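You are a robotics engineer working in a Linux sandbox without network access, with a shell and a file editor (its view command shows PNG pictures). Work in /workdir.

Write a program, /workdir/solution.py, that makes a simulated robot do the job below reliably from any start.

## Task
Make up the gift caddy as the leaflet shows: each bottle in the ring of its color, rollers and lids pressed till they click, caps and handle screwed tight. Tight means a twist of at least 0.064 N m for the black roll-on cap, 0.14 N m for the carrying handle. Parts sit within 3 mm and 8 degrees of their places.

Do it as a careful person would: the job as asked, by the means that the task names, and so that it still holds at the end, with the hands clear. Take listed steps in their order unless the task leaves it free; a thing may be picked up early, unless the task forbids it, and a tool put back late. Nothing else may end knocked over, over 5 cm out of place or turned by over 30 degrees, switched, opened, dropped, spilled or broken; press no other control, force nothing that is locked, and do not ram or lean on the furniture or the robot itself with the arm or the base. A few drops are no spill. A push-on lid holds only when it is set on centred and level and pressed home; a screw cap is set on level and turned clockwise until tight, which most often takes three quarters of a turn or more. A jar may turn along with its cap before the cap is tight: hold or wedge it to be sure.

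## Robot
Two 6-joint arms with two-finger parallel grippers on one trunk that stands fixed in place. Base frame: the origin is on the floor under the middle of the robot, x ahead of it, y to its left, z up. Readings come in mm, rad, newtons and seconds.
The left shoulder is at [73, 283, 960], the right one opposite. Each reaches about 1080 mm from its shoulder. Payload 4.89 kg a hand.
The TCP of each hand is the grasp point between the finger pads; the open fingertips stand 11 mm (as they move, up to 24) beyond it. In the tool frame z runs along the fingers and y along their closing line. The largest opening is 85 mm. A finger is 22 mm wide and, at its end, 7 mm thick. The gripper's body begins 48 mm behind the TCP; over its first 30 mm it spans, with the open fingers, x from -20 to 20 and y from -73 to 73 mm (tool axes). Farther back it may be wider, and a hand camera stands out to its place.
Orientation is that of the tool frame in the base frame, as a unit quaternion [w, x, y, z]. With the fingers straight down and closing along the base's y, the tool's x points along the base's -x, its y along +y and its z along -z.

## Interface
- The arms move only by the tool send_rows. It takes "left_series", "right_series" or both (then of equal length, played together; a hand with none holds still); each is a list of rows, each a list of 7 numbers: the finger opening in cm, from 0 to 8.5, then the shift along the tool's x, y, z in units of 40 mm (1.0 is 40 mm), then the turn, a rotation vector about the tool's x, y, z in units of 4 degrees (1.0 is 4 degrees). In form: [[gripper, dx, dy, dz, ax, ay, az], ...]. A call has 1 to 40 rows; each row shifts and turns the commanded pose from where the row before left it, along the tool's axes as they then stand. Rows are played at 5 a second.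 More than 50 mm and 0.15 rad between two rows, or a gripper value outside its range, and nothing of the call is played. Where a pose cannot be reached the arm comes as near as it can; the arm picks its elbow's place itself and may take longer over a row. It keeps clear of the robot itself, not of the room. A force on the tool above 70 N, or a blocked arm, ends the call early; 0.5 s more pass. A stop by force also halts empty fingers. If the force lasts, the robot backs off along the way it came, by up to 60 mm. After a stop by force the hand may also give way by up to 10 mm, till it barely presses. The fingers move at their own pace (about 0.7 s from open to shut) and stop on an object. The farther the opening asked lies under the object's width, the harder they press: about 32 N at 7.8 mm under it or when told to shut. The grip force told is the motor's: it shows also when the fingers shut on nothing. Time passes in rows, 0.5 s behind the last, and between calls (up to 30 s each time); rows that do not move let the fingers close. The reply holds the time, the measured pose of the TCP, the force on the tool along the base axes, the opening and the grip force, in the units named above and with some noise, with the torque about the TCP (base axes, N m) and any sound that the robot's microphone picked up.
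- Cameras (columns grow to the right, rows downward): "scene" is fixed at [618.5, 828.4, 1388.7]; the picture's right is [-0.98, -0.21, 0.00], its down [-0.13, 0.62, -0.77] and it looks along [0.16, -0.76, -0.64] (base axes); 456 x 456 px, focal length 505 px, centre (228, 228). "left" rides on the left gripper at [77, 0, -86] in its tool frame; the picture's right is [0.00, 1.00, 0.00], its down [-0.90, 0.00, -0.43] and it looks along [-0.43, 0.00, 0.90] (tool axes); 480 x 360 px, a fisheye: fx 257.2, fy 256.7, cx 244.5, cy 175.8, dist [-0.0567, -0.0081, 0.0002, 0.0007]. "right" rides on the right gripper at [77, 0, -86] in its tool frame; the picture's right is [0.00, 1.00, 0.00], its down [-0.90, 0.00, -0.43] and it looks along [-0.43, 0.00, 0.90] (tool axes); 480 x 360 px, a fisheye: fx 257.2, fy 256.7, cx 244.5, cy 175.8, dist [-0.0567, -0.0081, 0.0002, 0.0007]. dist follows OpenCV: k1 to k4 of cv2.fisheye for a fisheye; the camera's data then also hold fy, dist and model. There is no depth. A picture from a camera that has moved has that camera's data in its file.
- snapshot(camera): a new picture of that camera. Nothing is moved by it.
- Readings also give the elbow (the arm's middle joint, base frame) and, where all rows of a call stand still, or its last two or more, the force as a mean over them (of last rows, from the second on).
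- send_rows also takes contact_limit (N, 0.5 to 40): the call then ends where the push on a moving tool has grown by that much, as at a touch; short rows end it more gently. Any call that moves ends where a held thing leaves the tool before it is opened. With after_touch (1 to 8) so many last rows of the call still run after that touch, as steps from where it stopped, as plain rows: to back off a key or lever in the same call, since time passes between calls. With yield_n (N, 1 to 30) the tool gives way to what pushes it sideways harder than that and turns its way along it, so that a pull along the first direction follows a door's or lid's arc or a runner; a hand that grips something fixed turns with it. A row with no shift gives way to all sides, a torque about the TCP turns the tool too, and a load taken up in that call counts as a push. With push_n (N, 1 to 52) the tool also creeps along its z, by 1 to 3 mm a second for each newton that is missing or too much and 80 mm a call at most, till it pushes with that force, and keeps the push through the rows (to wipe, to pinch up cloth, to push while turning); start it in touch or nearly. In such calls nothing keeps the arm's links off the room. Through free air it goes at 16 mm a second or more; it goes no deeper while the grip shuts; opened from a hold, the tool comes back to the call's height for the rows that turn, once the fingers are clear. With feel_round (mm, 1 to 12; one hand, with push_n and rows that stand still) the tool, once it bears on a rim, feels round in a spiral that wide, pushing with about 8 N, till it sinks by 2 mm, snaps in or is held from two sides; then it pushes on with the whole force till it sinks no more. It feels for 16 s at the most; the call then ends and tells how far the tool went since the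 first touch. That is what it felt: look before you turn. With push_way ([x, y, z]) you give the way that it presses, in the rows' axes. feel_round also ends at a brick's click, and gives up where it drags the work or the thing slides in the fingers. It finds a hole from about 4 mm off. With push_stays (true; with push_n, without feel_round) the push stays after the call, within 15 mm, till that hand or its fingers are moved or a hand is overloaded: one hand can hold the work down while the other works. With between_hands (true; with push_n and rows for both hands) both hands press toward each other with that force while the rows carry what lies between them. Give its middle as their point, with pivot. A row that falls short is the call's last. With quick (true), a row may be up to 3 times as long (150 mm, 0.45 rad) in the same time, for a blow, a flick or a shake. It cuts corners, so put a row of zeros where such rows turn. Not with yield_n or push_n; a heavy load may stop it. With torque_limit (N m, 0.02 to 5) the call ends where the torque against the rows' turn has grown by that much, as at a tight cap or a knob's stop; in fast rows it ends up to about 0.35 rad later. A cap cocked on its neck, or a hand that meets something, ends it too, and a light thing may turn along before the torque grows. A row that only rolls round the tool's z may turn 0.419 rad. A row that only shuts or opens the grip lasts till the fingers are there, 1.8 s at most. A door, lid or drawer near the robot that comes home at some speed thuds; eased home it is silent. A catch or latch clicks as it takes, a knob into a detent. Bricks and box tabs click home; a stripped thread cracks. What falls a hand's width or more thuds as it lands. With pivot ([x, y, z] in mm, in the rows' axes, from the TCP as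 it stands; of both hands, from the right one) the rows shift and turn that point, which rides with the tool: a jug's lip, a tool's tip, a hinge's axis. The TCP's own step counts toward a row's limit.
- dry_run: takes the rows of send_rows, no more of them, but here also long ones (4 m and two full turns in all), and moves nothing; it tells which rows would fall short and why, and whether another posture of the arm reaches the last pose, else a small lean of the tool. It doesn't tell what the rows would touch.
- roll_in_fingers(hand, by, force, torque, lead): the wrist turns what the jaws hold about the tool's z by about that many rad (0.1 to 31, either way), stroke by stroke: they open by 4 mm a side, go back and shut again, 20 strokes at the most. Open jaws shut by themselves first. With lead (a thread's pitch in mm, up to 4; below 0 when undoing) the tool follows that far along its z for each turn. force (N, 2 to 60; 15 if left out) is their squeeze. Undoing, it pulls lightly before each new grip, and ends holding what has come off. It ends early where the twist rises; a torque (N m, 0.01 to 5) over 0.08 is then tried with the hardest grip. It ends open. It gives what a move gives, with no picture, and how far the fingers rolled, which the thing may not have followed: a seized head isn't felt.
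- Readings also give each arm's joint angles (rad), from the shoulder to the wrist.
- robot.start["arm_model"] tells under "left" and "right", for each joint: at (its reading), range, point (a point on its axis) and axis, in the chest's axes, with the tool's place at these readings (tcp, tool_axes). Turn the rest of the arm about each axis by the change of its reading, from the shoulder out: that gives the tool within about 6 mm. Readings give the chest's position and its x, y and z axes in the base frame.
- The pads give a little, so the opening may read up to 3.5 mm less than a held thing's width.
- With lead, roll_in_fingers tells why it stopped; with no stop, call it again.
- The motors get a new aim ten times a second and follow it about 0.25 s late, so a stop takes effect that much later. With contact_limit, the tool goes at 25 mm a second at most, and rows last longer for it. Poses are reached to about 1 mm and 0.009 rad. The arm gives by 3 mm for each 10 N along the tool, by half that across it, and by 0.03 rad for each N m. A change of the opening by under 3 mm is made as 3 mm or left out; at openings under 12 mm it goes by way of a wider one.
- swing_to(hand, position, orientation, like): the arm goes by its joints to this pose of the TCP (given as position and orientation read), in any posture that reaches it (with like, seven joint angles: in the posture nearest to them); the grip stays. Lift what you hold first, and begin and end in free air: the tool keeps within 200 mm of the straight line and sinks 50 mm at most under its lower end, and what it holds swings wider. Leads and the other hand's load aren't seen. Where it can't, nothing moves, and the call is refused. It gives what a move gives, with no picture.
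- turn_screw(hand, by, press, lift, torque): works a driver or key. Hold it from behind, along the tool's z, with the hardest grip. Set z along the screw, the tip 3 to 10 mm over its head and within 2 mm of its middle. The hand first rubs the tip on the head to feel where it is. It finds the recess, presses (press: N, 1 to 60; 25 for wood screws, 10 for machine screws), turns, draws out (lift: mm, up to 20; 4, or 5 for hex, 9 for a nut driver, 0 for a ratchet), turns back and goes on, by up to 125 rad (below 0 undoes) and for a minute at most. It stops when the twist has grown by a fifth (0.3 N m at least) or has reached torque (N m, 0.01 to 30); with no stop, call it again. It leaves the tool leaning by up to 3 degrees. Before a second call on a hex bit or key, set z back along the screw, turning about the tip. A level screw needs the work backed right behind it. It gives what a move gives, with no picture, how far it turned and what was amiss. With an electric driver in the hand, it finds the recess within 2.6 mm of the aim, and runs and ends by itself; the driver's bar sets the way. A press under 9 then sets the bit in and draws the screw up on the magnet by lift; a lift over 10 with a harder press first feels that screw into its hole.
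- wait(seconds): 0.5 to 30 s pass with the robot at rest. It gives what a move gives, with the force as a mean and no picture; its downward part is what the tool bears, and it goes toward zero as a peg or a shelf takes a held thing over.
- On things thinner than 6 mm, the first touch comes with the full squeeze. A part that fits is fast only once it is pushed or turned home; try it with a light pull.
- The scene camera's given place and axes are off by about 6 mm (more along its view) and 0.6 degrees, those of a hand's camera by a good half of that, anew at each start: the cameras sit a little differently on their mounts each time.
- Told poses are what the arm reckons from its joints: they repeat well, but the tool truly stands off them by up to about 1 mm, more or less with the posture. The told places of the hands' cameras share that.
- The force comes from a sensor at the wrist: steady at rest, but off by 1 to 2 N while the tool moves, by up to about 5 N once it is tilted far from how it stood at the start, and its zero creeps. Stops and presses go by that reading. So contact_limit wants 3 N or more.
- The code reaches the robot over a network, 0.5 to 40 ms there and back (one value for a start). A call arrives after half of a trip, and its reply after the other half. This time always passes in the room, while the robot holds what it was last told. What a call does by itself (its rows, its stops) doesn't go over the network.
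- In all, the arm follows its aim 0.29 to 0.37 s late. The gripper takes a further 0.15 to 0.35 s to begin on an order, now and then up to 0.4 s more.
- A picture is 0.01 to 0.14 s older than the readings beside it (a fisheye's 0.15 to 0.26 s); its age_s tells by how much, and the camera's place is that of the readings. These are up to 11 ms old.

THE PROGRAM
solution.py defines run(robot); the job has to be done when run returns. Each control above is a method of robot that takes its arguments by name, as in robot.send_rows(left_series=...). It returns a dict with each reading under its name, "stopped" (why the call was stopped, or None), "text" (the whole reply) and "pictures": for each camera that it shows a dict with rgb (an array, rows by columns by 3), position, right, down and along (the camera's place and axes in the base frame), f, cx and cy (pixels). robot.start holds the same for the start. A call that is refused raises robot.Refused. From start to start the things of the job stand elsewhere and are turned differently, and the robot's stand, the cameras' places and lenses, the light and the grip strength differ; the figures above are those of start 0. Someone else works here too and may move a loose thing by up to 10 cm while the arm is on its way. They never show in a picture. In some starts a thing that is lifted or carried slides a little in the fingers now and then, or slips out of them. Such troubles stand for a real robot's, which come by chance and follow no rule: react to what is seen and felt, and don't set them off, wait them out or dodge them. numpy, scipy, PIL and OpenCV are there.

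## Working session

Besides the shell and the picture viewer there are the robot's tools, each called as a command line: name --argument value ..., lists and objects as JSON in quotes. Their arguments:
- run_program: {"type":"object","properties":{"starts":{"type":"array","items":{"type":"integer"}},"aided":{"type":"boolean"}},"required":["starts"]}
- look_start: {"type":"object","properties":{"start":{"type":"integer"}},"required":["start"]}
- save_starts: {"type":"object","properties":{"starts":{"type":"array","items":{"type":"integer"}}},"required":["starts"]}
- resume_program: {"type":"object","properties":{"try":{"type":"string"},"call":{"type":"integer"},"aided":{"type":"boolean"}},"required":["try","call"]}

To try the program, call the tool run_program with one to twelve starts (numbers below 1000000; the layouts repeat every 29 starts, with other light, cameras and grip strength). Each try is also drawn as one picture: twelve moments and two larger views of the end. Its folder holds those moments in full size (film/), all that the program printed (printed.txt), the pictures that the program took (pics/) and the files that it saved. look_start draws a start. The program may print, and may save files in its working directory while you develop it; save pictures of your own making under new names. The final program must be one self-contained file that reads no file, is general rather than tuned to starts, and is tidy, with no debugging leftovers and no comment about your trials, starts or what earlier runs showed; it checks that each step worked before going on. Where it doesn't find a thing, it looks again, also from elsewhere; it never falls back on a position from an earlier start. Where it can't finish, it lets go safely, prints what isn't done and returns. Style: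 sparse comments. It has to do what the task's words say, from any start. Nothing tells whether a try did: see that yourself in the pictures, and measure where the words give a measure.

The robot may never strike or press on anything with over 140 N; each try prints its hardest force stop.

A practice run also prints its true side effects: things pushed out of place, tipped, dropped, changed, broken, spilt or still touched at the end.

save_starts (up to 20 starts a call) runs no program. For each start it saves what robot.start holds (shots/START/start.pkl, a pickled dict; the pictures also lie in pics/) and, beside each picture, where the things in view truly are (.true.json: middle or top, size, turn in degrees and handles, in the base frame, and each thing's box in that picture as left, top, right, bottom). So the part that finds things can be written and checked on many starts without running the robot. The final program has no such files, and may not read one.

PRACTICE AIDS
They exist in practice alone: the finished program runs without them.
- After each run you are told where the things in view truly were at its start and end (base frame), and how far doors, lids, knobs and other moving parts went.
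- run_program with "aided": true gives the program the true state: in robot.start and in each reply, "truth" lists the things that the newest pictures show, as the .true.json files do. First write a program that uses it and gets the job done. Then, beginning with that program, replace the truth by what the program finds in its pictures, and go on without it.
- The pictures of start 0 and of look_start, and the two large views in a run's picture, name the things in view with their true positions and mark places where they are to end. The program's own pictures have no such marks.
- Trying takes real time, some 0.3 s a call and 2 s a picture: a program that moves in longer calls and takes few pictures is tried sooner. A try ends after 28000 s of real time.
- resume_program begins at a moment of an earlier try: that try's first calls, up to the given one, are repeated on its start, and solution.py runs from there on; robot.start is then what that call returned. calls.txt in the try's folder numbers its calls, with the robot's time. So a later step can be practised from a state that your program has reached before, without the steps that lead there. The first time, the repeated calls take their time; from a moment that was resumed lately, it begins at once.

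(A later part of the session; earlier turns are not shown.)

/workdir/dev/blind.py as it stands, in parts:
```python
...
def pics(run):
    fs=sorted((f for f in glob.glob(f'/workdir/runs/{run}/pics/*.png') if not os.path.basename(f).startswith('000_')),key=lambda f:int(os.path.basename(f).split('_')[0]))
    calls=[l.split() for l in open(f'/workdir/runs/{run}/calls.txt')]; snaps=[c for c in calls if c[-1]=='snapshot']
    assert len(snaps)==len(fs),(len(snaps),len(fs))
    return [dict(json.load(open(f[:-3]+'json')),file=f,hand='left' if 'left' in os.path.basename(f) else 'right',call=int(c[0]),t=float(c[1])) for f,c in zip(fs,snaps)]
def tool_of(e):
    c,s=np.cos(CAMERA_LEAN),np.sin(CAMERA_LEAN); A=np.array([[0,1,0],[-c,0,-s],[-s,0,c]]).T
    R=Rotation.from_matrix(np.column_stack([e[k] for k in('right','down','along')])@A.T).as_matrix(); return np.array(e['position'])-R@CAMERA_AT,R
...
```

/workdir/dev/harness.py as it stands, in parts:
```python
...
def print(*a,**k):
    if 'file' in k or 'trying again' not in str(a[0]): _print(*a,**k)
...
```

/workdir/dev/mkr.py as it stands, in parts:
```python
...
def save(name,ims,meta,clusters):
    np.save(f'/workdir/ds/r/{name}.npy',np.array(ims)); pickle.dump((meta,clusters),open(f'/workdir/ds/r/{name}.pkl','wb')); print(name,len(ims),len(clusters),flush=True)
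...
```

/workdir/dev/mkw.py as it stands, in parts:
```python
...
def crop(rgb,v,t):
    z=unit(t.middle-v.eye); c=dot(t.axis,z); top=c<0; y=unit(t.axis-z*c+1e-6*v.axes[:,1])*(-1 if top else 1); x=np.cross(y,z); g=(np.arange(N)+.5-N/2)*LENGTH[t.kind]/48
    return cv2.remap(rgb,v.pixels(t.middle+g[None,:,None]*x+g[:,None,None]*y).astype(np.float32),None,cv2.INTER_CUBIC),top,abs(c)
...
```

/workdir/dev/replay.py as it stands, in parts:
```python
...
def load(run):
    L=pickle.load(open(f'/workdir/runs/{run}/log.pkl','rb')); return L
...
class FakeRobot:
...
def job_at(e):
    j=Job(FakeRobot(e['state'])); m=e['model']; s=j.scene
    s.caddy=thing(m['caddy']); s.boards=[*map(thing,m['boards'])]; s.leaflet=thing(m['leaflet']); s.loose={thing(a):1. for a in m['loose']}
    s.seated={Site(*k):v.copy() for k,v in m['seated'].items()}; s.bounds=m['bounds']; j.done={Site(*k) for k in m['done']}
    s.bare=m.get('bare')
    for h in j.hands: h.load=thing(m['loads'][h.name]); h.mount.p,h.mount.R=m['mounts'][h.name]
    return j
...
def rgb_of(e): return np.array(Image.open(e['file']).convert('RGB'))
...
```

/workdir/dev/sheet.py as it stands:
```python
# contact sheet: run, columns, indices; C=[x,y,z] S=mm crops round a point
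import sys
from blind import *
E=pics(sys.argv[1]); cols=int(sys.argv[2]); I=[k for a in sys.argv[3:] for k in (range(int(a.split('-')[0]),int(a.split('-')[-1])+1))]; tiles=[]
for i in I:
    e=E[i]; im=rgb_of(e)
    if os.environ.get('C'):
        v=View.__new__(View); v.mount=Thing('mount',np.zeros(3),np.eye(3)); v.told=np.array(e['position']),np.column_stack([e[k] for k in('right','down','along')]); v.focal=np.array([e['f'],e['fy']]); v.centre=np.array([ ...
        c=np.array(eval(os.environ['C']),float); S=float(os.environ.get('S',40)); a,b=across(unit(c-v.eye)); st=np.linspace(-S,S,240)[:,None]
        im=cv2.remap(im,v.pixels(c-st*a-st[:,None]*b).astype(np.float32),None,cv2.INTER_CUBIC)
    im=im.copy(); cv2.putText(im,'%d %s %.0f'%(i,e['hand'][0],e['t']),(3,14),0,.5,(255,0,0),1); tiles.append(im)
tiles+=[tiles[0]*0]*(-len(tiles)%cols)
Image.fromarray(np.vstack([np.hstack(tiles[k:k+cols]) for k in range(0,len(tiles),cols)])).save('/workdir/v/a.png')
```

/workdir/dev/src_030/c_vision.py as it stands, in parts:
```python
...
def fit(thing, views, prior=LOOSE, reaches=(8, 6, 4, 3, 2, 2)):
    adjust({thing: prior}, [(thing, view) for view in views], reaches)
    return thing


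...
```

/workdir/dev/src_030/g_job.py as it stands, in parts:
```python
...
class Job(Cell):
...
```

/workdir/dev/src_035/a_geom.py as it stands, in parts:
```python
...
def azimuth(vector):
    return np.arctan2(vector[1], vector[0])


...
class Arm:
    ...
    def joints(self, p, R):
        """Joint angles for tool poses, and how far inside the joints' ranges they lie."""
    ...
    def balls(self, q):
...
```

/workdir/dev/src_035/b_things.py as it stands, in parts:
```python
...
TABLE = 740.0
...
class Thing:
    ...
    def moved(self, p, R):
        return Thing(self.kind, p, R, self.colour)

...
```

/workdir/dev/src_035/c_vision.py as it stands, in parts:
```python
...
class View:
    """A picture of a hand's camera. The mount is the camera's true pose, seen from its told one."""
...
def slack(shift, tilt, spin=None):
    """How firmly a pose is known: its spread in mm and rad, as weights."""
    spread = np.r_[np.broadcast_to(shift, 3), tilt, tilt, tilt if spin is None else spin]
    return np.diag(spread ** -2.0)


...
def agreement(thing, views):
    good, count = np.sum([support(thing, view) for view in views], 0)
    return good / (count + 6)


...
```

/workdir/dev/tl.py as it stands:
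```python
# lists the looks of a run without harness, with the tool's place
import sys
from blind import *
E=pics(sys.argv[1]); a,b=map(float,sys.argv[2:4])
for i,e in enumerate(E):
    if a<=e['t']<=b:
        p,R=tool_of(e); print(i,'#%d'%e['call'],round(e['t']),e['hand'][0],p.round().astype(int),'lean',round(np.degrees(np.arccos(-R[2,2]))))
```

View /workdir/v/a.png

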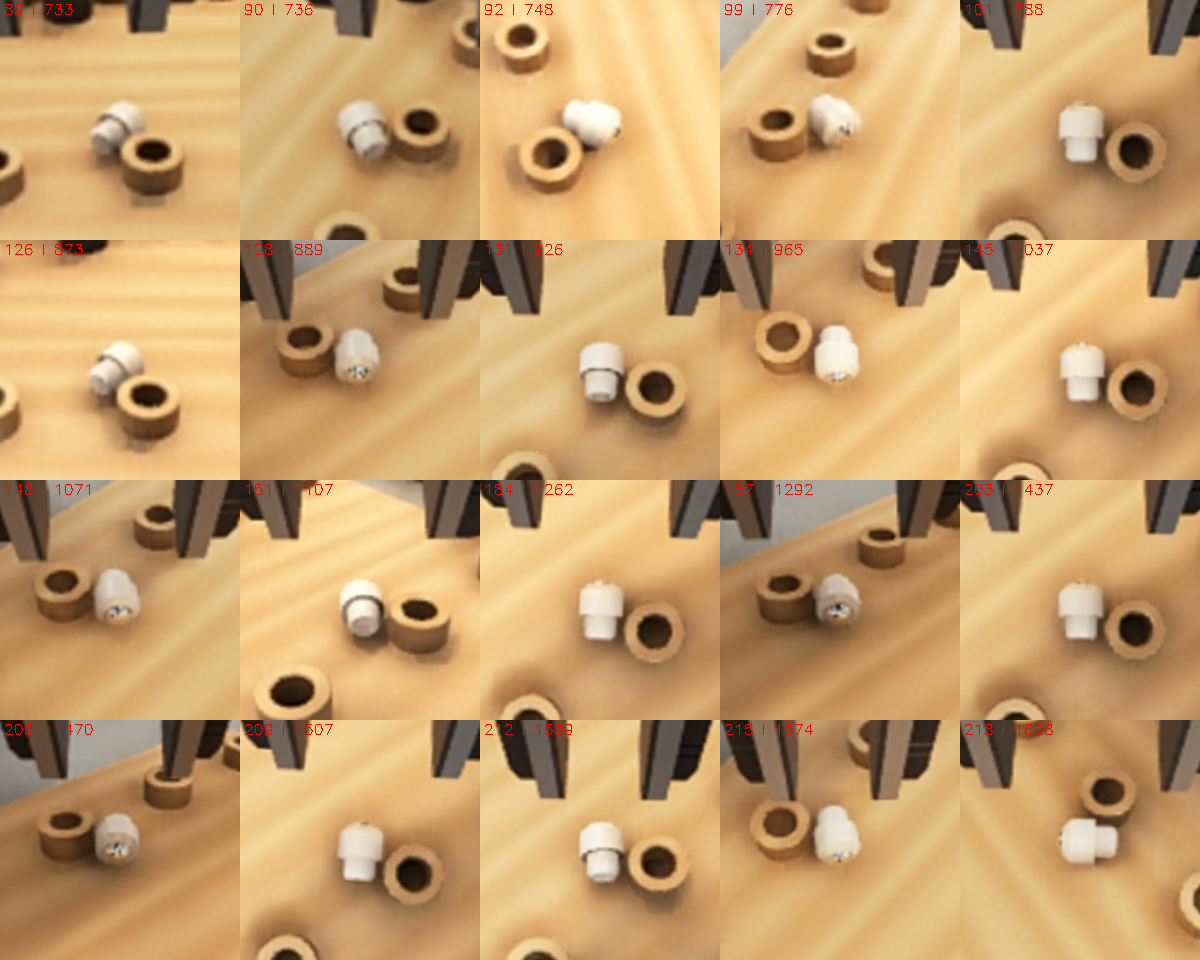

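```bash
cd /workdir/dev; export OPENBLAS_NUM_THREADS=1; cat > t160c.py <<'E'
from blind import *
m=pickle.load(open('m160.pkl','rb')); j=job_at(dict(state={},model=m)); s=j.scene; E=pics('035_start160'); M={h.name:h.mount for h in j.hands}
V=lambda e:View(dict(e,rgb=rgb_of(e)),M[e['hand']])
b=s.boards[0]
for i,e in enumerate(E[:130]):
    if i<18 or e['hand']!='left': continue
    p,R=tool_of(e)
    if p[1]<120: continue
    v=[V(e)]; a=agreement(b,v); c=fit(b.moved(b.p,b.R),v,slack((50,50,.01),1e-4,.5),(40,30,20,14,10,6,4,3))
    print(i,round(e['t']),p.round(),'%.2f'%a,c.p[:2].round(1),np.degrees(azimuth(c.R[:,0])).round(1),'%.2f'%agreement(c,v))
E
python t160c.py
```

```text
18 77 [963. 245. 873.] 0.81 [807.7 226.1] 0.0 0.88
19 81 [948. 304. 861.] 0.78 [807.5 225. ] 0.1 0.83
20 88 [978. 260. 823.] 0.67 [808.1 226.5] -0.6 0.72
21 121 [639. 437. 879.] 0.77 [807.1 224.8] -0.3 0.80
22 124 [624. 496. 865.] 0.63 [808.8 223.3] -0.3 0.67
23 129 [727. 450. 805.] 0.72 [807.8 225.1] 0.1 0.74
31 170 [728. 378. 880.] 0.82 [807.5 225.1] -0.1 0.83
32 173 [777. 378. 879.] 0.70 [807.9 225.3] 0.3 0.73
33 177 [752. 456. 806.] 0.70 [807.1 224.7] 0.0 0.75
41 221 [911. 211. 864.] 0.81 [807.9 225.5] -0.1 0.81
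42 225 [943. 222. 870.] 0.83 [808.  224.9] -0.0 0.85
43 228 [930. 220. 847.] 0.85 [807.8 225.9] -0.1 0.87
51 268 [960. 209. 879.] 0.85 [808.1 225.6] -0.1 0.86
52 271 [923. 160. 866.] 0.83 [807.7 225.4] -0.2 0.85
53 278 [966. 186. 824.] 0.68 [807.5 225.5] 0.0 0.70
64 368 [878. 405. 874.] 0.82 [807.5 224.9] -0.1 0.83
65 372 [843. 370. 874.] 0.77 [807.7 225.2] -0.2 0.78
66 377 [845. 326. 805.] 0.54 [806.8 225.4] -0.2 0.64
74 440 [734. 306. 884.] 0.83 [807.6 225. ] -0.3 0.84
75 443 [743. 245. 870.] 0.79 [807.8 224.8] -0.3 0.83
76 447 [792. 318. 832.] 0.73 [807.7 225.6] -0.0 0.73
89 733 [686. 208. 871.] 0.01 [833.1 213.9] 1.4 0.85
90 736 [739. 238. 884.] 0.00 [833.7 214.1] 1.4 0.81
91 740 [783. 220. 884.] 0.00 [833.2 213.6] 1.3 0.88
92 748 [752. 174. 884.] 0.01 [833.2 213.5] 1.1 0.85
93 756 [713. 388. 882.] 0.00 [833.3 214.5] 1.5 0.72
94 759 [830. 440. 886.] 0.00 [832.3 213.1] 1.5 0.82
95 762 [950. 316. 881.] 0.01 [832.4 214.3] 1.3 0.88
97 771 [819. 240. 885.] 0.00 [833. 214.] 1.2 0.85
98 773 [700. 180. 885.] 0.00 [833.4 213.4] 1.0 0.85
99 776 [803. 133. 870.] 0.01 [832.8 213.5] 1.3 0.88
100 783 [751. 255. 871.] 0.00 [833.3 214.2] 1.5 0.83
101 788 [799. 176. 831.] 0.01 [833.3 214.2] 1.3 0.83
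102 799 [746. 374. 868.] 0.00 [832.2 213.1] 0.8 0.37
103 801 [856. 378. 868.] 0.00 [832.7 213.8] 1.2 0.79
104 804 [924. 290. 868.] 0.00 [832.3 214.6] 1.2 0.66
106 810 [760. 215. 867.] 0.00 [832.5 213.7] 1.3 0.79
107 813 [653. 134. 868.] 0.00 [834.4 212.8] 1.1 0.90
114 838 [653. 374. 868.] 0.01 [833.2 212.5] 1.1 0.85
115 840 [805. 380. 868.] 0.00 [832.9 213.1] 1.6 0.74
116 843 [904. 303. 868.] 0.00 [833.6 213.8] 2.0 0.64
117 846 [870. 125. 868.] 0.00 [832.7 214.5] 1.0 0.85
118 849 [820. 274. 880.] 0.00 [833.3 213.9] 1.3 0.86
119 852 [668. 192. 881.] 0.01 [833.2 214.6] 1.5 0.86
126 873 [712. 193. 871.] 0.01 [833.3 213.9] 1.3 0.86
127 879 [833. 328. 874.] 0.01 [833.3 213.9] 1.3 0.79
128 889 [800. 177. 832.] 0.01 [833.1 214.1] 1.3 0.80
129 908 [809. 182. 884.] 0.01 [832.9 213.9] 1.4 0.88
```

```bash
cd /workdir; ls runs/035_start160/film; python - <<'E'
from PIL import Image
import glob
fs=sorted(glob.glob('/workdir/runs/035_start160/film/*.png'))
im=Image.open(fs[3]); print(im.size); im.crop((100,100,456,456)).resize((890,890),Image.BICUBIC).save('/workdir/v/b.png')
E
```

```text
00_0s.png
01_93s.png
02_252s.png
03_493s.png
04_943s.png
05_1311s.png
06_2005s.png
07_2733s.png
08_3358s.png
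09_3918s.png
10_4817s.png
11_5394s.png
(640, 400)
```

View /workdir/v/b.png

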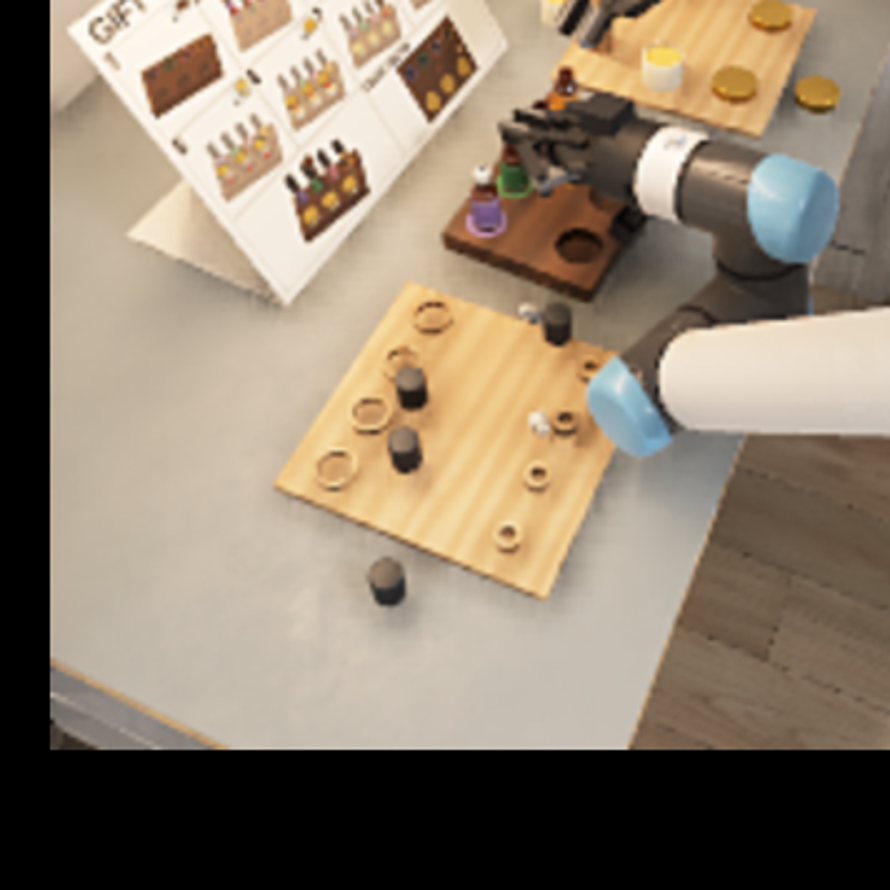

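View /workdir/runs/035_start155/film.png

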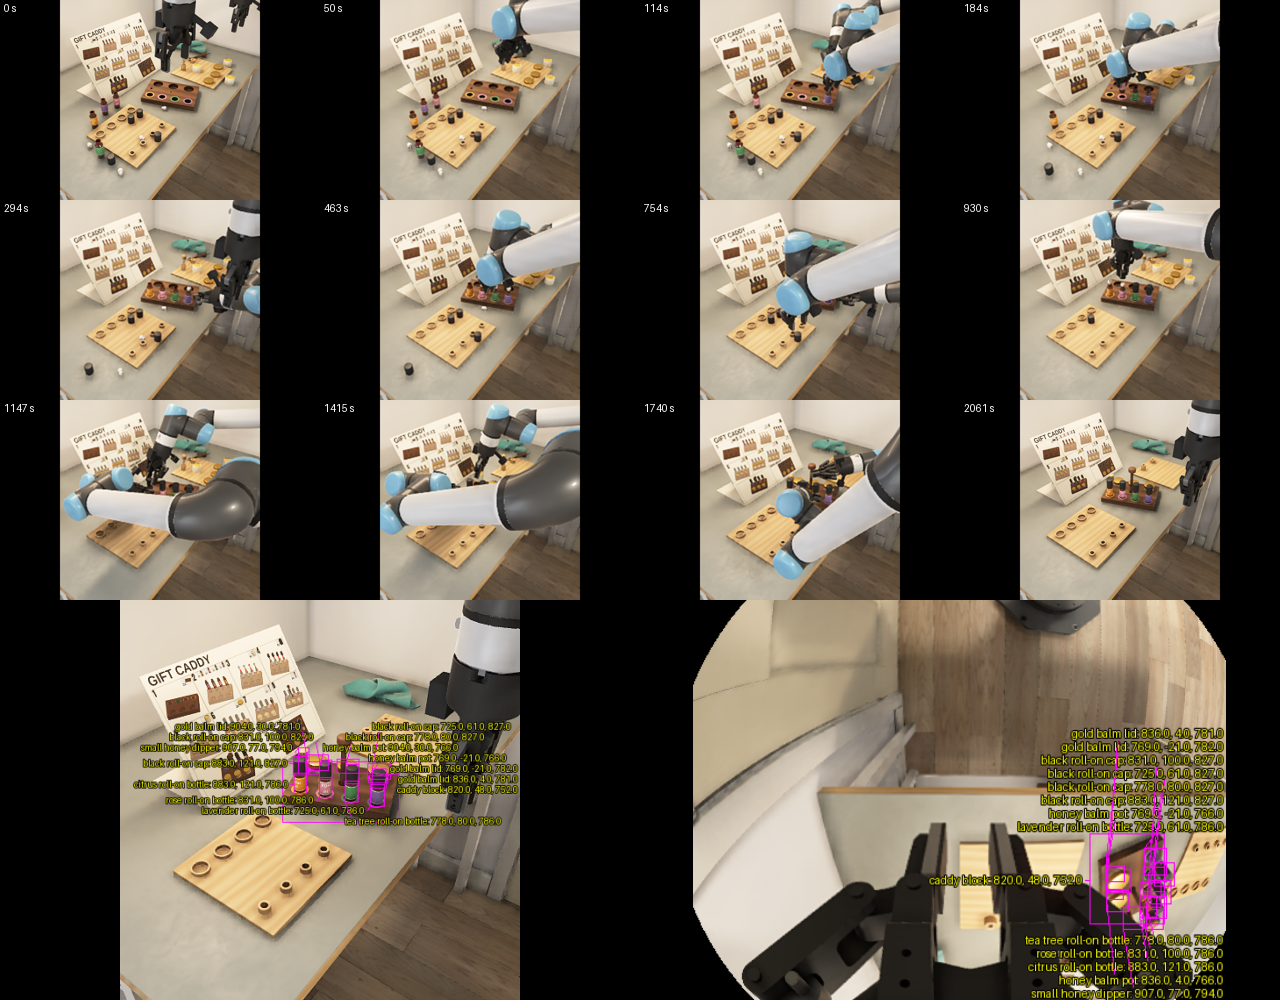

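```bash
cd /workdir/dev; export OPENBLAS_NUM_THREADS=1; cat > low.py <<'E'
import sys
from blind import *
j=Job(FakeRobot({})); A={h.name:h.arm for h in j.hands}
for run in sorted(os.listdir('/workdir/runs')):
    if not any(a in run for a in sys.argv[1:]): continue
    out=[]
    for i,e in enumerate(pics(run)):
        p,R=tool_of(e); q,m=A[e['hand']].joints(p,R); b=A[e['hand']].balls(q); k=(b[:,2]-b[:,3]).argmin(); low=b[k,2]-b[k,3]-TABLE
        if low<45 and b[k,0]>520: out.append('%d%s %.0fs low %.0f ball %d at %s lean %.0f'%(i,e['hand'][0],e['t'],low,k,b[k,:2].round(),np.degrees(np.arccos(-R[2,2]))))
    print(run,*out,sep='\n   ')
E
python low.py 035_start160 035_start155
```

```text
035_start155
   82l 421s low 38 ball 0 at [610. 282.] lean 75
   84l 424s low 18 ball 0 at [609. 281.] lean 75
   86l 435s low 24 ball 0 at [569. 315.] lean 75
   248r 1695s low 9 ball 0 at [ 612. -141.] lean 78
035_start160
   78l 465s low 38 ball 0 at [614.  48.] lean 75
   80l 468s low 15 ball 0 at [613.  48.] lean 75
   83l 576s low 35 ball 0 at [637. 106.] lean 75
   85l 579s low 16 ball 0 at [637. 107.] lean 75
   87l 704s low 14 ball 0 at [591. 132.] lean 75
```

```bash
cd /workdir/dev; export OPENBLAS_NUM_THREADS=1; f(){ python tl.py $@ | awk '{printf "%s | ", $0} NR%3==0{print ""}'; echo; echo; }; f 035_start155 1640 2100; f 035_start159 1540 2100; f 035_start160 4900 5400
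```

```text
235 #1026 1648 r [841  12 858] lean 45 | 236 #1027 1648 l [901  85 870] lean 30 | 237 #1028 1648 r [841  12 858] lean 45 | 
238 #1031 1651 l [901  85 849] lean 30 | 239 #1032 1651 r [841  12 858] lean 45 | 240 #1040 1663 l [888 109 876] lean 30 | 
241 #1041 1663 r [841  12 858] lean 45 | 242 #1043 1667 r [ 869 -349  884] lean 15 | 243 #1045 1670 r [ 886 -305  883] lean 15 | 
244 #1047 1673 r [ 862 -359  827] lean 25 | 245 #1055 1692 l [776 153 830] lean 60 | 246 #1056 1692 r [804  32 883] lean 75 | 
247 #1057 1692 l [776 153 830] lean 60 | 248 #1060 1695 r [806  33 860] lean 78 | 249 #1061 1695 l [776 153 830] lean 60 | 
250 #1136 1805 l [686  -7 882] lean 45 | 251 #1137 1805 r [826  28 880] lean 78 | 252 #1138 1805 l [686  -7 882] lean 45 | 
253 #1141 1808 r [825  29 859] lean 78 | 254 #1142 1808 l [686  -7 882] lean 45 | 255 #1170 1847 r [838 -25 862] lean 79 | 
256 #1171 1847 l [686  -7 882] lean 45 | 257 #1173 1853 l [818  47 936] lean 0 | 258 #1257 1982 r [848 -21 880] lean 60 | 
259 #1258 1982 l [819  48 930] lean 0 | 260 #1259 1982 r [848 -21 880] lean 60 | 261 #1264 1999 l [820  47 931] lean 0 | 
262 #1275 2016 r [820 -28 879] lean 60 | 263 #1276 2016 l [819  48 931] lean 0 | 264 #1277 2016 r [820 -28 879] lean 60 | 
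265 #1280 2024 l [794 -13 888] lean 30 | 266 #1282 2028 l [753  48 889] lean 30 | 267 #1285 2035 r [754  47 890] lean 30 | 
268 #1287 2039 r [795 -13 889] lean 30 | 269 #1289 2043 l [874 136 902] lean 30 | 270 #1291 2049 r [802 119 893] lean 45 | 


215 #902 1559 r [ 702 -315  883] lean 15 | 216 #904 1563 r [ 688 -375  869] lean 30 | 217 #906 1566 r [ 733 -327  829] lean 0 | 
218 #915 1588 l [670   1 936] lean 30 | 219 #916 1588 r [746 -77 836] lean 0 | 220 #917 1588 l [669   1 936] lean 30 | 
221 #920 1591 r [748 -77 815] lean 0 | 222 #921 1591 l [669   1 936] lean 30 | 223 #929 1603 r [746 -77 858] lean 0 | 
224 #930 1603 l [669   1 936] lean 30 | 225 #943 1623 r [ 751 -243  882] lean 15 | 226 #945 1626 r [ 784 -209  882] lean 15 | 
227 #947 1630 r [ 785 -243  829] lean 0 | 228 #955 1646 l [741  10 934] lean 30 | 229 #956 1646 r [818 -68 834] lean 0 | 
230 #957 1646 l [741  10 934] lean 30 | 231 #960 1649 r [818 -69 815] lean 0 | 232 #961 1649 l [741  10 934] lean 30 | 
233 #969 1661 r [818 -69 859] lean 0 | 234 #970 1661 l [741  10 934] lean 30 | 235 #983 1681 r [ 881 -281  883] lean 15 | 
236 #985 1685 r [ 867 -252  877] lean 30 | 237 #987 1689 r [ 892 -277  884] lean 0 | 238 #996 1712 l [747 -57 856] lean 45 | 
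239 #997 1712 r [834 -22 870] lean 0 | 240 #998 1712 l [747 -57 856] lean 45 | 241 #1001 1715 r [834 -22 849] lean 1 | 
242 #1002 1715 l [747 -57 856] lean 45 | 243 #1010 1728 r [834 -23 884] lean 0 | 244 #1011 1728 l [747 -57 856] lean 45 | 
245 #1013 1732 r [ 892 -391  871] lean 15 | 246 #1015 1735 r [ 887 -405  868] lean 15 | 247 #1017 1741 r [ 899 -366  829] lean 44 | 
248 #1026 1766 l [656 -67 857] lean 45 | 249 #1027 1766 r [750 -41 854] lean 45 | 250 #1028 1767 l [656 -67 857] lean 45 | 
251 #1031 1770 r [752 -39 833] lean 45 | 252 #1032 1770 l [656 -67 857] lean 45 | 253 #1040 1781 r [779 -68 860] lean 45 | 
254 #1041 1781 l [656 -67 857] lean 45 | 255 #1044 1790 l [742 -31 935] lean 0 | 256 #1127 1927 r [ 775 -112  855] lean 60 | 
257 #1128 1927 l [742 -32 930] lean 0 | 258 #1129 1928 r [ 775 -112  855] lean 60 | 259 #1134 1944 l [741 -31 932] lean 0 | 
260 #1144 1960 r [ 775 -109  858] lean 60 | 261 #1145 1960 l [741 -31 930] lean 0 | 262 #1146 1960 r [ 775 -109  858] lean 60 | 
263 #1151 1971 l [742 -31 932] lean 0 | 264 #1161 1988 r [ 775 -112  856] lean 60 | 265 #1162 1988 l [741 -32 930] lean 1 | 
266 #1163 1988 r [ 775 -112  856] lean 60 | 267 #1168 1999 l [741 -31 931] lean 0 | 268 #1178 2016 r [ 775 -113  857] lean 60 | 
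269 #1179 2016 l [741 -31 930] lean 1 | 270 #1180 2016 r [ 775 -113  857] lean 60 | 271 #1182 2021 l [695 -77 888] lean 30 | 
272 #1184 2025 l [680  -7 888] lean 30 | 273 #1187 2034 r [676 -32 888] lean 30 | 274 #1189 2037 r [717 -93 889] lean 30 | 


406 #3437 4917 l [794 -20 841] lean 45 | 407 #3438 4917 r [838 -72 928] lean 45 | 408 #3439 4917 l [794 -19 841] lean 45 | 
409 #3444 4922 r [835 -71 904] lean 43 | 410 #3445 4923 l [794 -19 841] lean 45 | 411 #3503 5002 l [792 -21 840] lean 45 | 
412 #3504 5003 r [835 -71 924] lean 43 | 413 #3505 5003 l [792 -21 840] lean 45 | 414 #3508 5005 r [836 -70 905] lean 40 | 
415 #3509 5006 l [792 -20 840] lean 45 | 416 #3623 5176 r [ 675 -520  868] lean 30 | 417 #3625 5181 r [ 745 -534  868] lean 30 | 
418 #3627 5186 r [ 652 -546  799] lean 55 | 419 #3636 5211 l [796  25 858] lean 45 | 420 #3637 5211 r [818 -65 881] lean 30 | 
421 #3638 5211 l [796  25 858] lean 45 | 422 #3641 5214 r [817 -64 859] lean 30 | 423 #3642 5214 l [796  26 858] lean 45 | 
424 #3653 5229 r [791 -72 894] lean 30 | 425 #3654 5229 l [796  26 858] lean 45 | 426 #3656 5235 r [833 -60 936] lean 0 | 
427 #3739 5367 l [804   9 879] lean 60 | 428 #3740 5368 r [832 -60 931] lean 0 | 429 #3741 5368 l [804   9 879] lean 60 | 
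430 #3744 5373 l [808   0 888] lean 30 | 431 #3746 5377 l [767 -61 888] lean 30 | 432 #3749 5384 r [768 -60 887] lean 30 | 
433 #3751 5388 r [ 808 -120  888] lean 30 | 
```

```bash
cd /workdir/dev; export OPENBLAS_NUM_THREADS=1; C="[742,-31,810]" S=75 python sheet.py 035_start159 5 254-258 260-262 264-266 268-271; cp ../v/a.png ../v/b.png;  C="[832,-60,830]" S=85 python sheet.py 035_start160 5 406-415 419-423; grep -h -A14 "screw .*stroke [3-5]" ../runs/034_start13[789]/log.txt | grep -E "stroke|confirm" | cut -c1-200 | head -40
```

```text
1795.8  screw right lean 0 stroke 5.2 hold None
1826.2   stroke 0.0+5.24 twist 0.03 drift -0.01 3 2 3 4 2 2 3 -3 -1 z 894.8
1851.3   stroke 5.2+5.24 twist 0.03 drift -0.01 1 1 2 1 1 1 1 -3 -1 z 895.1
1876.3   stroke 10.5+5.24 twist 0.02 drift 0.01 2 3 3 4 3 3 3 -2 1 z 893.0
1901.3   stroke 15.7+5.24 twist -0.04 drift -0.00 2 4 4 3 3 2 -3 4 -0 z 891.7
1935.6   stroke 20.9+4.32 twist 0.46 drift -0.00 2 2 3 1 2 2 4 -3 3 3 1 3 2 3 3 1 1 3 9 15 24 25 50 -46 -0 z 892.5
1939.3  confirm handle [-0.08, 0.17, -1.04] tilt 0.3 agree 0.62 merit 0.90
1960.7  confirm cap [0.15, -0.28, -0.3] tilt 1.2 agree 0.83 merit 1.29
1960.7  confirm cap [-0.53, 0.23, -0.63] tilt 1.7 agree 0.70 merit 1.04
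1960.7  confirm cap [0.94, -0.07, -1.15] tilt 0.5 agree 0.72 merit 1.04
1960.7  confirm cap [0.02, -0.44, -0.58] tilt 0.5 agree 0.83 merit 1.29
1960.7  confirm lid [0.64, 1.49, -0.75] tilt 1.0 agree 0.64 merit 1.28
1960.7  confirm lid [0.36, 0.36, -0.43] tilt 0.3 agree 0.58 merit 1.22
1960.7  confirm lid [0.26, 0.48, -0.74] tilt 1.0 agree 0.61 merit 1.26
1960.7  confirm dipper [-0.03, 0.09, 0.26] tilt 0.9 agree 0.42 merit 0.58
2013.6  screw right lean 0 stroke 5.2 hold None
2042.2   stroke 0.0+5.24 twist 0.03 drift -0.00 3 4 3 3 3 4 4 -3 -0 z 893.0
2066.6   stroke 5.2+5.24 twist -0.03 drift -0.01 2 2 3 3 4 3 1 3 -1 z 892.8
2090.3   stroke 10.5+5.24 twist -0.03 drift 0.01 3 3 3 3 2 3 3 3 1 z 891.1
2114.0   stroke 15.7+5.24 twist -0.01 drift 0.00 3 3 2 3 3 0 -0 1 0 z 890.4
2145.6   stroke 20.9+4.19 twist 0.25 drift -0.01 1 2 2 3 2 1 -4 2 1 2 2 2 1 1 1 2 2 2 9 15 21 28 -25 -1 z 888.8
2150.1  confirm handle [0.45, 1.09, -0.99] tilt 0.5 agree 0.68 merit 0.98
2172.5  confirm cap [0.48, 0.37, -0.89] tilt 0.6 agree 0.84 merit 1.41
2172.5  confirm cap [1.45, 0.61, -0.77] tilt 1.0 agree 0.77 merit 1.16
2172.5  confirm cap [0.43, -0.0, -0.62] tilt 0.8 agree 0.35 merit 0.58
2184.2  confirm lid [0.29, -0.34, -0.6] tilt 0.6 agree 0.60 merit 1.24
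2184.2  confirm lid [0.23, -0.3, -0.37] tilt 0.6 agree 0.61 merit 1.25
2184.2  confirm lid [0.31, 0.98, -0.18] tilt 0.9 agree 0.72 merit 1.36
2184.2  confirm dipper [-0.5, -0.08, 0.74] tilt 1.0 agree 0.59 merit 0.81
2184.2  confirm handle [0.01, 0.2, 0.27] tilt 0.4 agree 0.68 merit 0.96
2280.7  screw left lean 0 stroke 5.2 hold None
2312.4   stroke 0.0+5.24 twist 0.00 drift 0.02 3 3 3 6 5 5 3 -0 2 z 893.8
2338.8   stroke 5.2+5.24 twist 0.03 drift -0.02 3 0 -0 0 1 1 1 -3 -2 z 894.3
2363.8   stroke 10.5+5.24 twist 0.04 drift -0.01 1 4 3 2 2 2 3 -4 -1 z 892.3
2389.3   stroke 15.7+5.24 twist -0.02 drift -0.03 3 1 1 2 2 3 -5 2 -3 z 891.6
2422.7   stroke 20.9+4.19 twist 0.36 drift 0.02 5 3 5 6 6 4 5 3 8 5 5 5 5 6 5 5 4 2 13 19 25 36 -36 2 z 889.4
2426.6  confirm handle [1.1, -0.01, -1.55] tilt 0.7 agree 0.72 merit 1.08
2448.2  confirm cap [0.76, 0.26, -1.21] tilt 0.2 agree 0.82 merit 1.26
2448.2  confirm cap [0.05, -0.3, -0.92] tilt 2.0 agree 0.60 merit 0.87
2448.2  confirm cap [0.54, 0.61, -1.17] tilt 1.2 agree 0.56 merit 0.81
```

View /workdir/v/b.png

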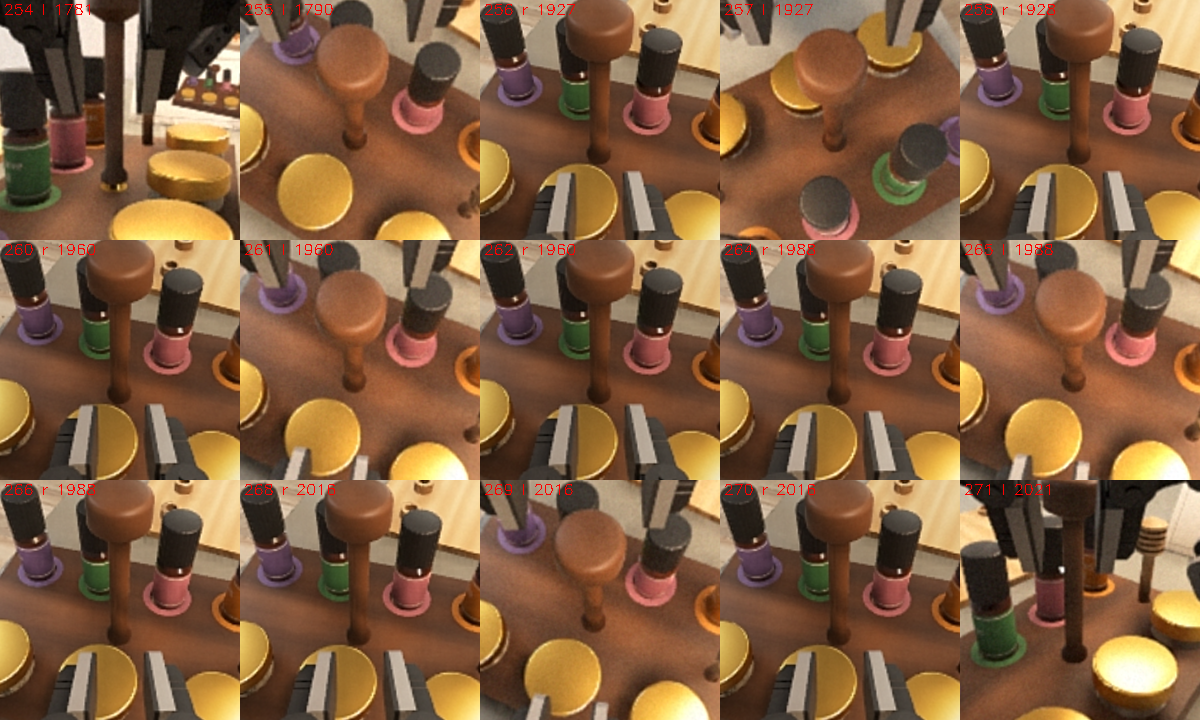

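View /workdir/v/a.png

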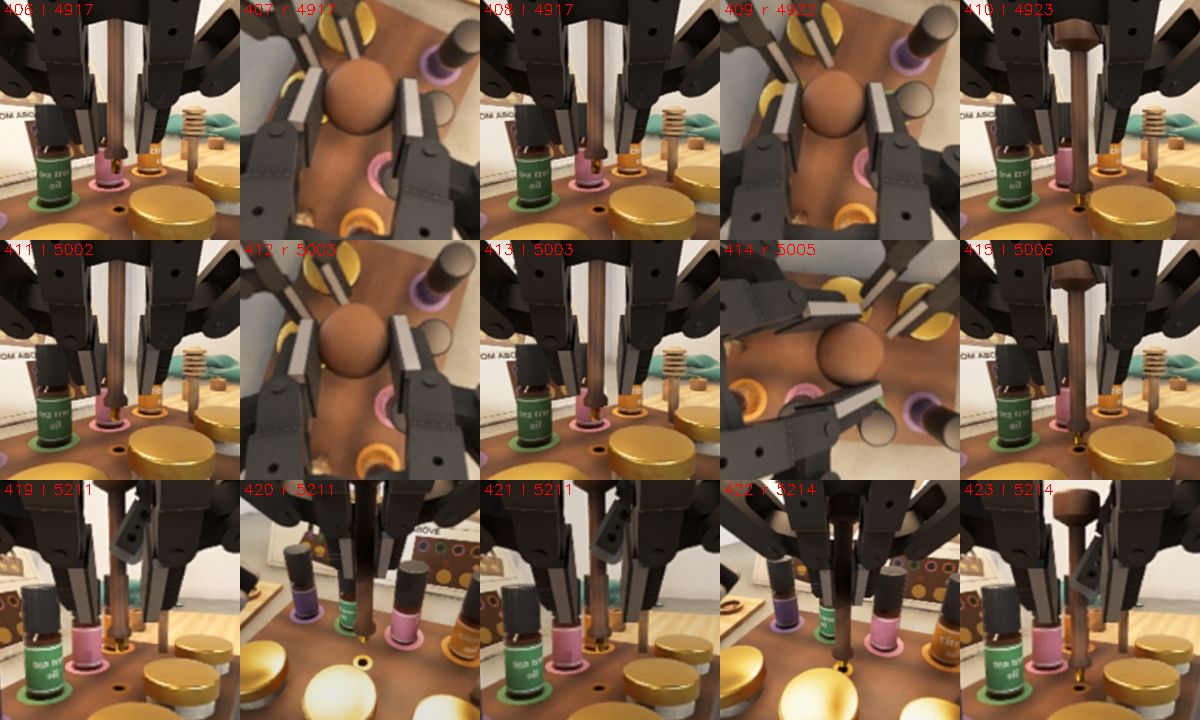

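```bash
cd /workdir; for k in cap handle; do cat runs/03[0-4]*/log.txt | awk -v k=$k '/stroke .*twist/{s=1;next} s&&$2=="confirm"&&$3==k{gsub(/[\]\[,]/,""); print $6+2} {s=0}' | python -c "
import sys,numpy as np; a=np.array([float(x) for x in sys.stdin]); print('$k',len(a),np.percentile(a,[0,5,50,95,100]).round(2))"; done; cat dev/edit.py; grep -n "others" src/d_plan.py | head -30; grep -n "Station(" src/*.py | cut -c1-170
```

```text
cap 160 [-2.32 -1.62 -0.48  0.44  1.7 ]
handle 38 [-2.07 -0.7   0.71  1.55  2.26]
def path(f): return '/workdir/'+(f if '.' in f else f'src/{f}.py')
def sub(f,a,b):
    f=path(f); s=open(f).read(); assert s.count(a)==1,(f,s.count(a),a); open(f,'w').write(s.replace(a,b))
def cut(f,a,b,new):
    f=path(f); s=open(f).read(); assert s.count(a)==1,(f,s.count(a),a); i=s.index(a); j=s.index(b,i) if b else len(s); open(f,'w').write(s[:i]+new+s[j:])
44:def room(balls, solids, others=None, most=TRAVEL_ROOM + 5):
58:    if others is not None:
59:        near = others[((others[:, :3] + others[:, 3:] > low) & (others[:, :3] - others[:, 3:] < high)).all(1)]
73:def sweep_room(arm, p, R, sweep, solids, others=None):
79:    return np.min([room(balls, solids, others, 8) for balls in groups], (0, 1)), margin.min(0)
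130:    def __init__(self, arm, part, solids, choice=None, others=None, rise=HOVER):
131:        self.arm, self.solids, self.others, self.rise, self.known = arm, solids, others, rise, {}
170:        return sweep_room(self.arm, p, R, sweep, self.solids, self.others)
241:    for others in hindrances:
246:                clear[able] = np.minimum(clear[able], sweep_room(arm, p[able], R[able], sweep[:2], solids[:0], others)[0] - 1)
274:def route(arm, start, goal, balls, solids, others, cruise):
279:        clear = np.minimum(room(hand, solids, others), room(arm.balls(q), solids, others))
src/g_job.py:182:        return Station(hand.arm, self.scene.seat(site, seat.release), solids, choice, rise=seat.mouth - seat.release + 25)
src/g_job.py:188:            here = Station(hand.arm, part, solids)
src/g_job.py:207:            here = Station(hand.arm, part, solids)
src/g_job.py:212:                        plan := best_plan(here, Station(hand.arm, pose, solids), limit=limit - onward)):
src/g_job.py:227:                if not best and any(best_plan(Station(hand.arm, part, solids)) for hand in self.hands):
src/g_job.py:339:            stance = Station(hand.arm, pose, solids, choice).stance(0)
src/g_job.py:450:                 if (plan := best_plan(Station(hand.arm, part, solids, presses(site.kind))))]
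```

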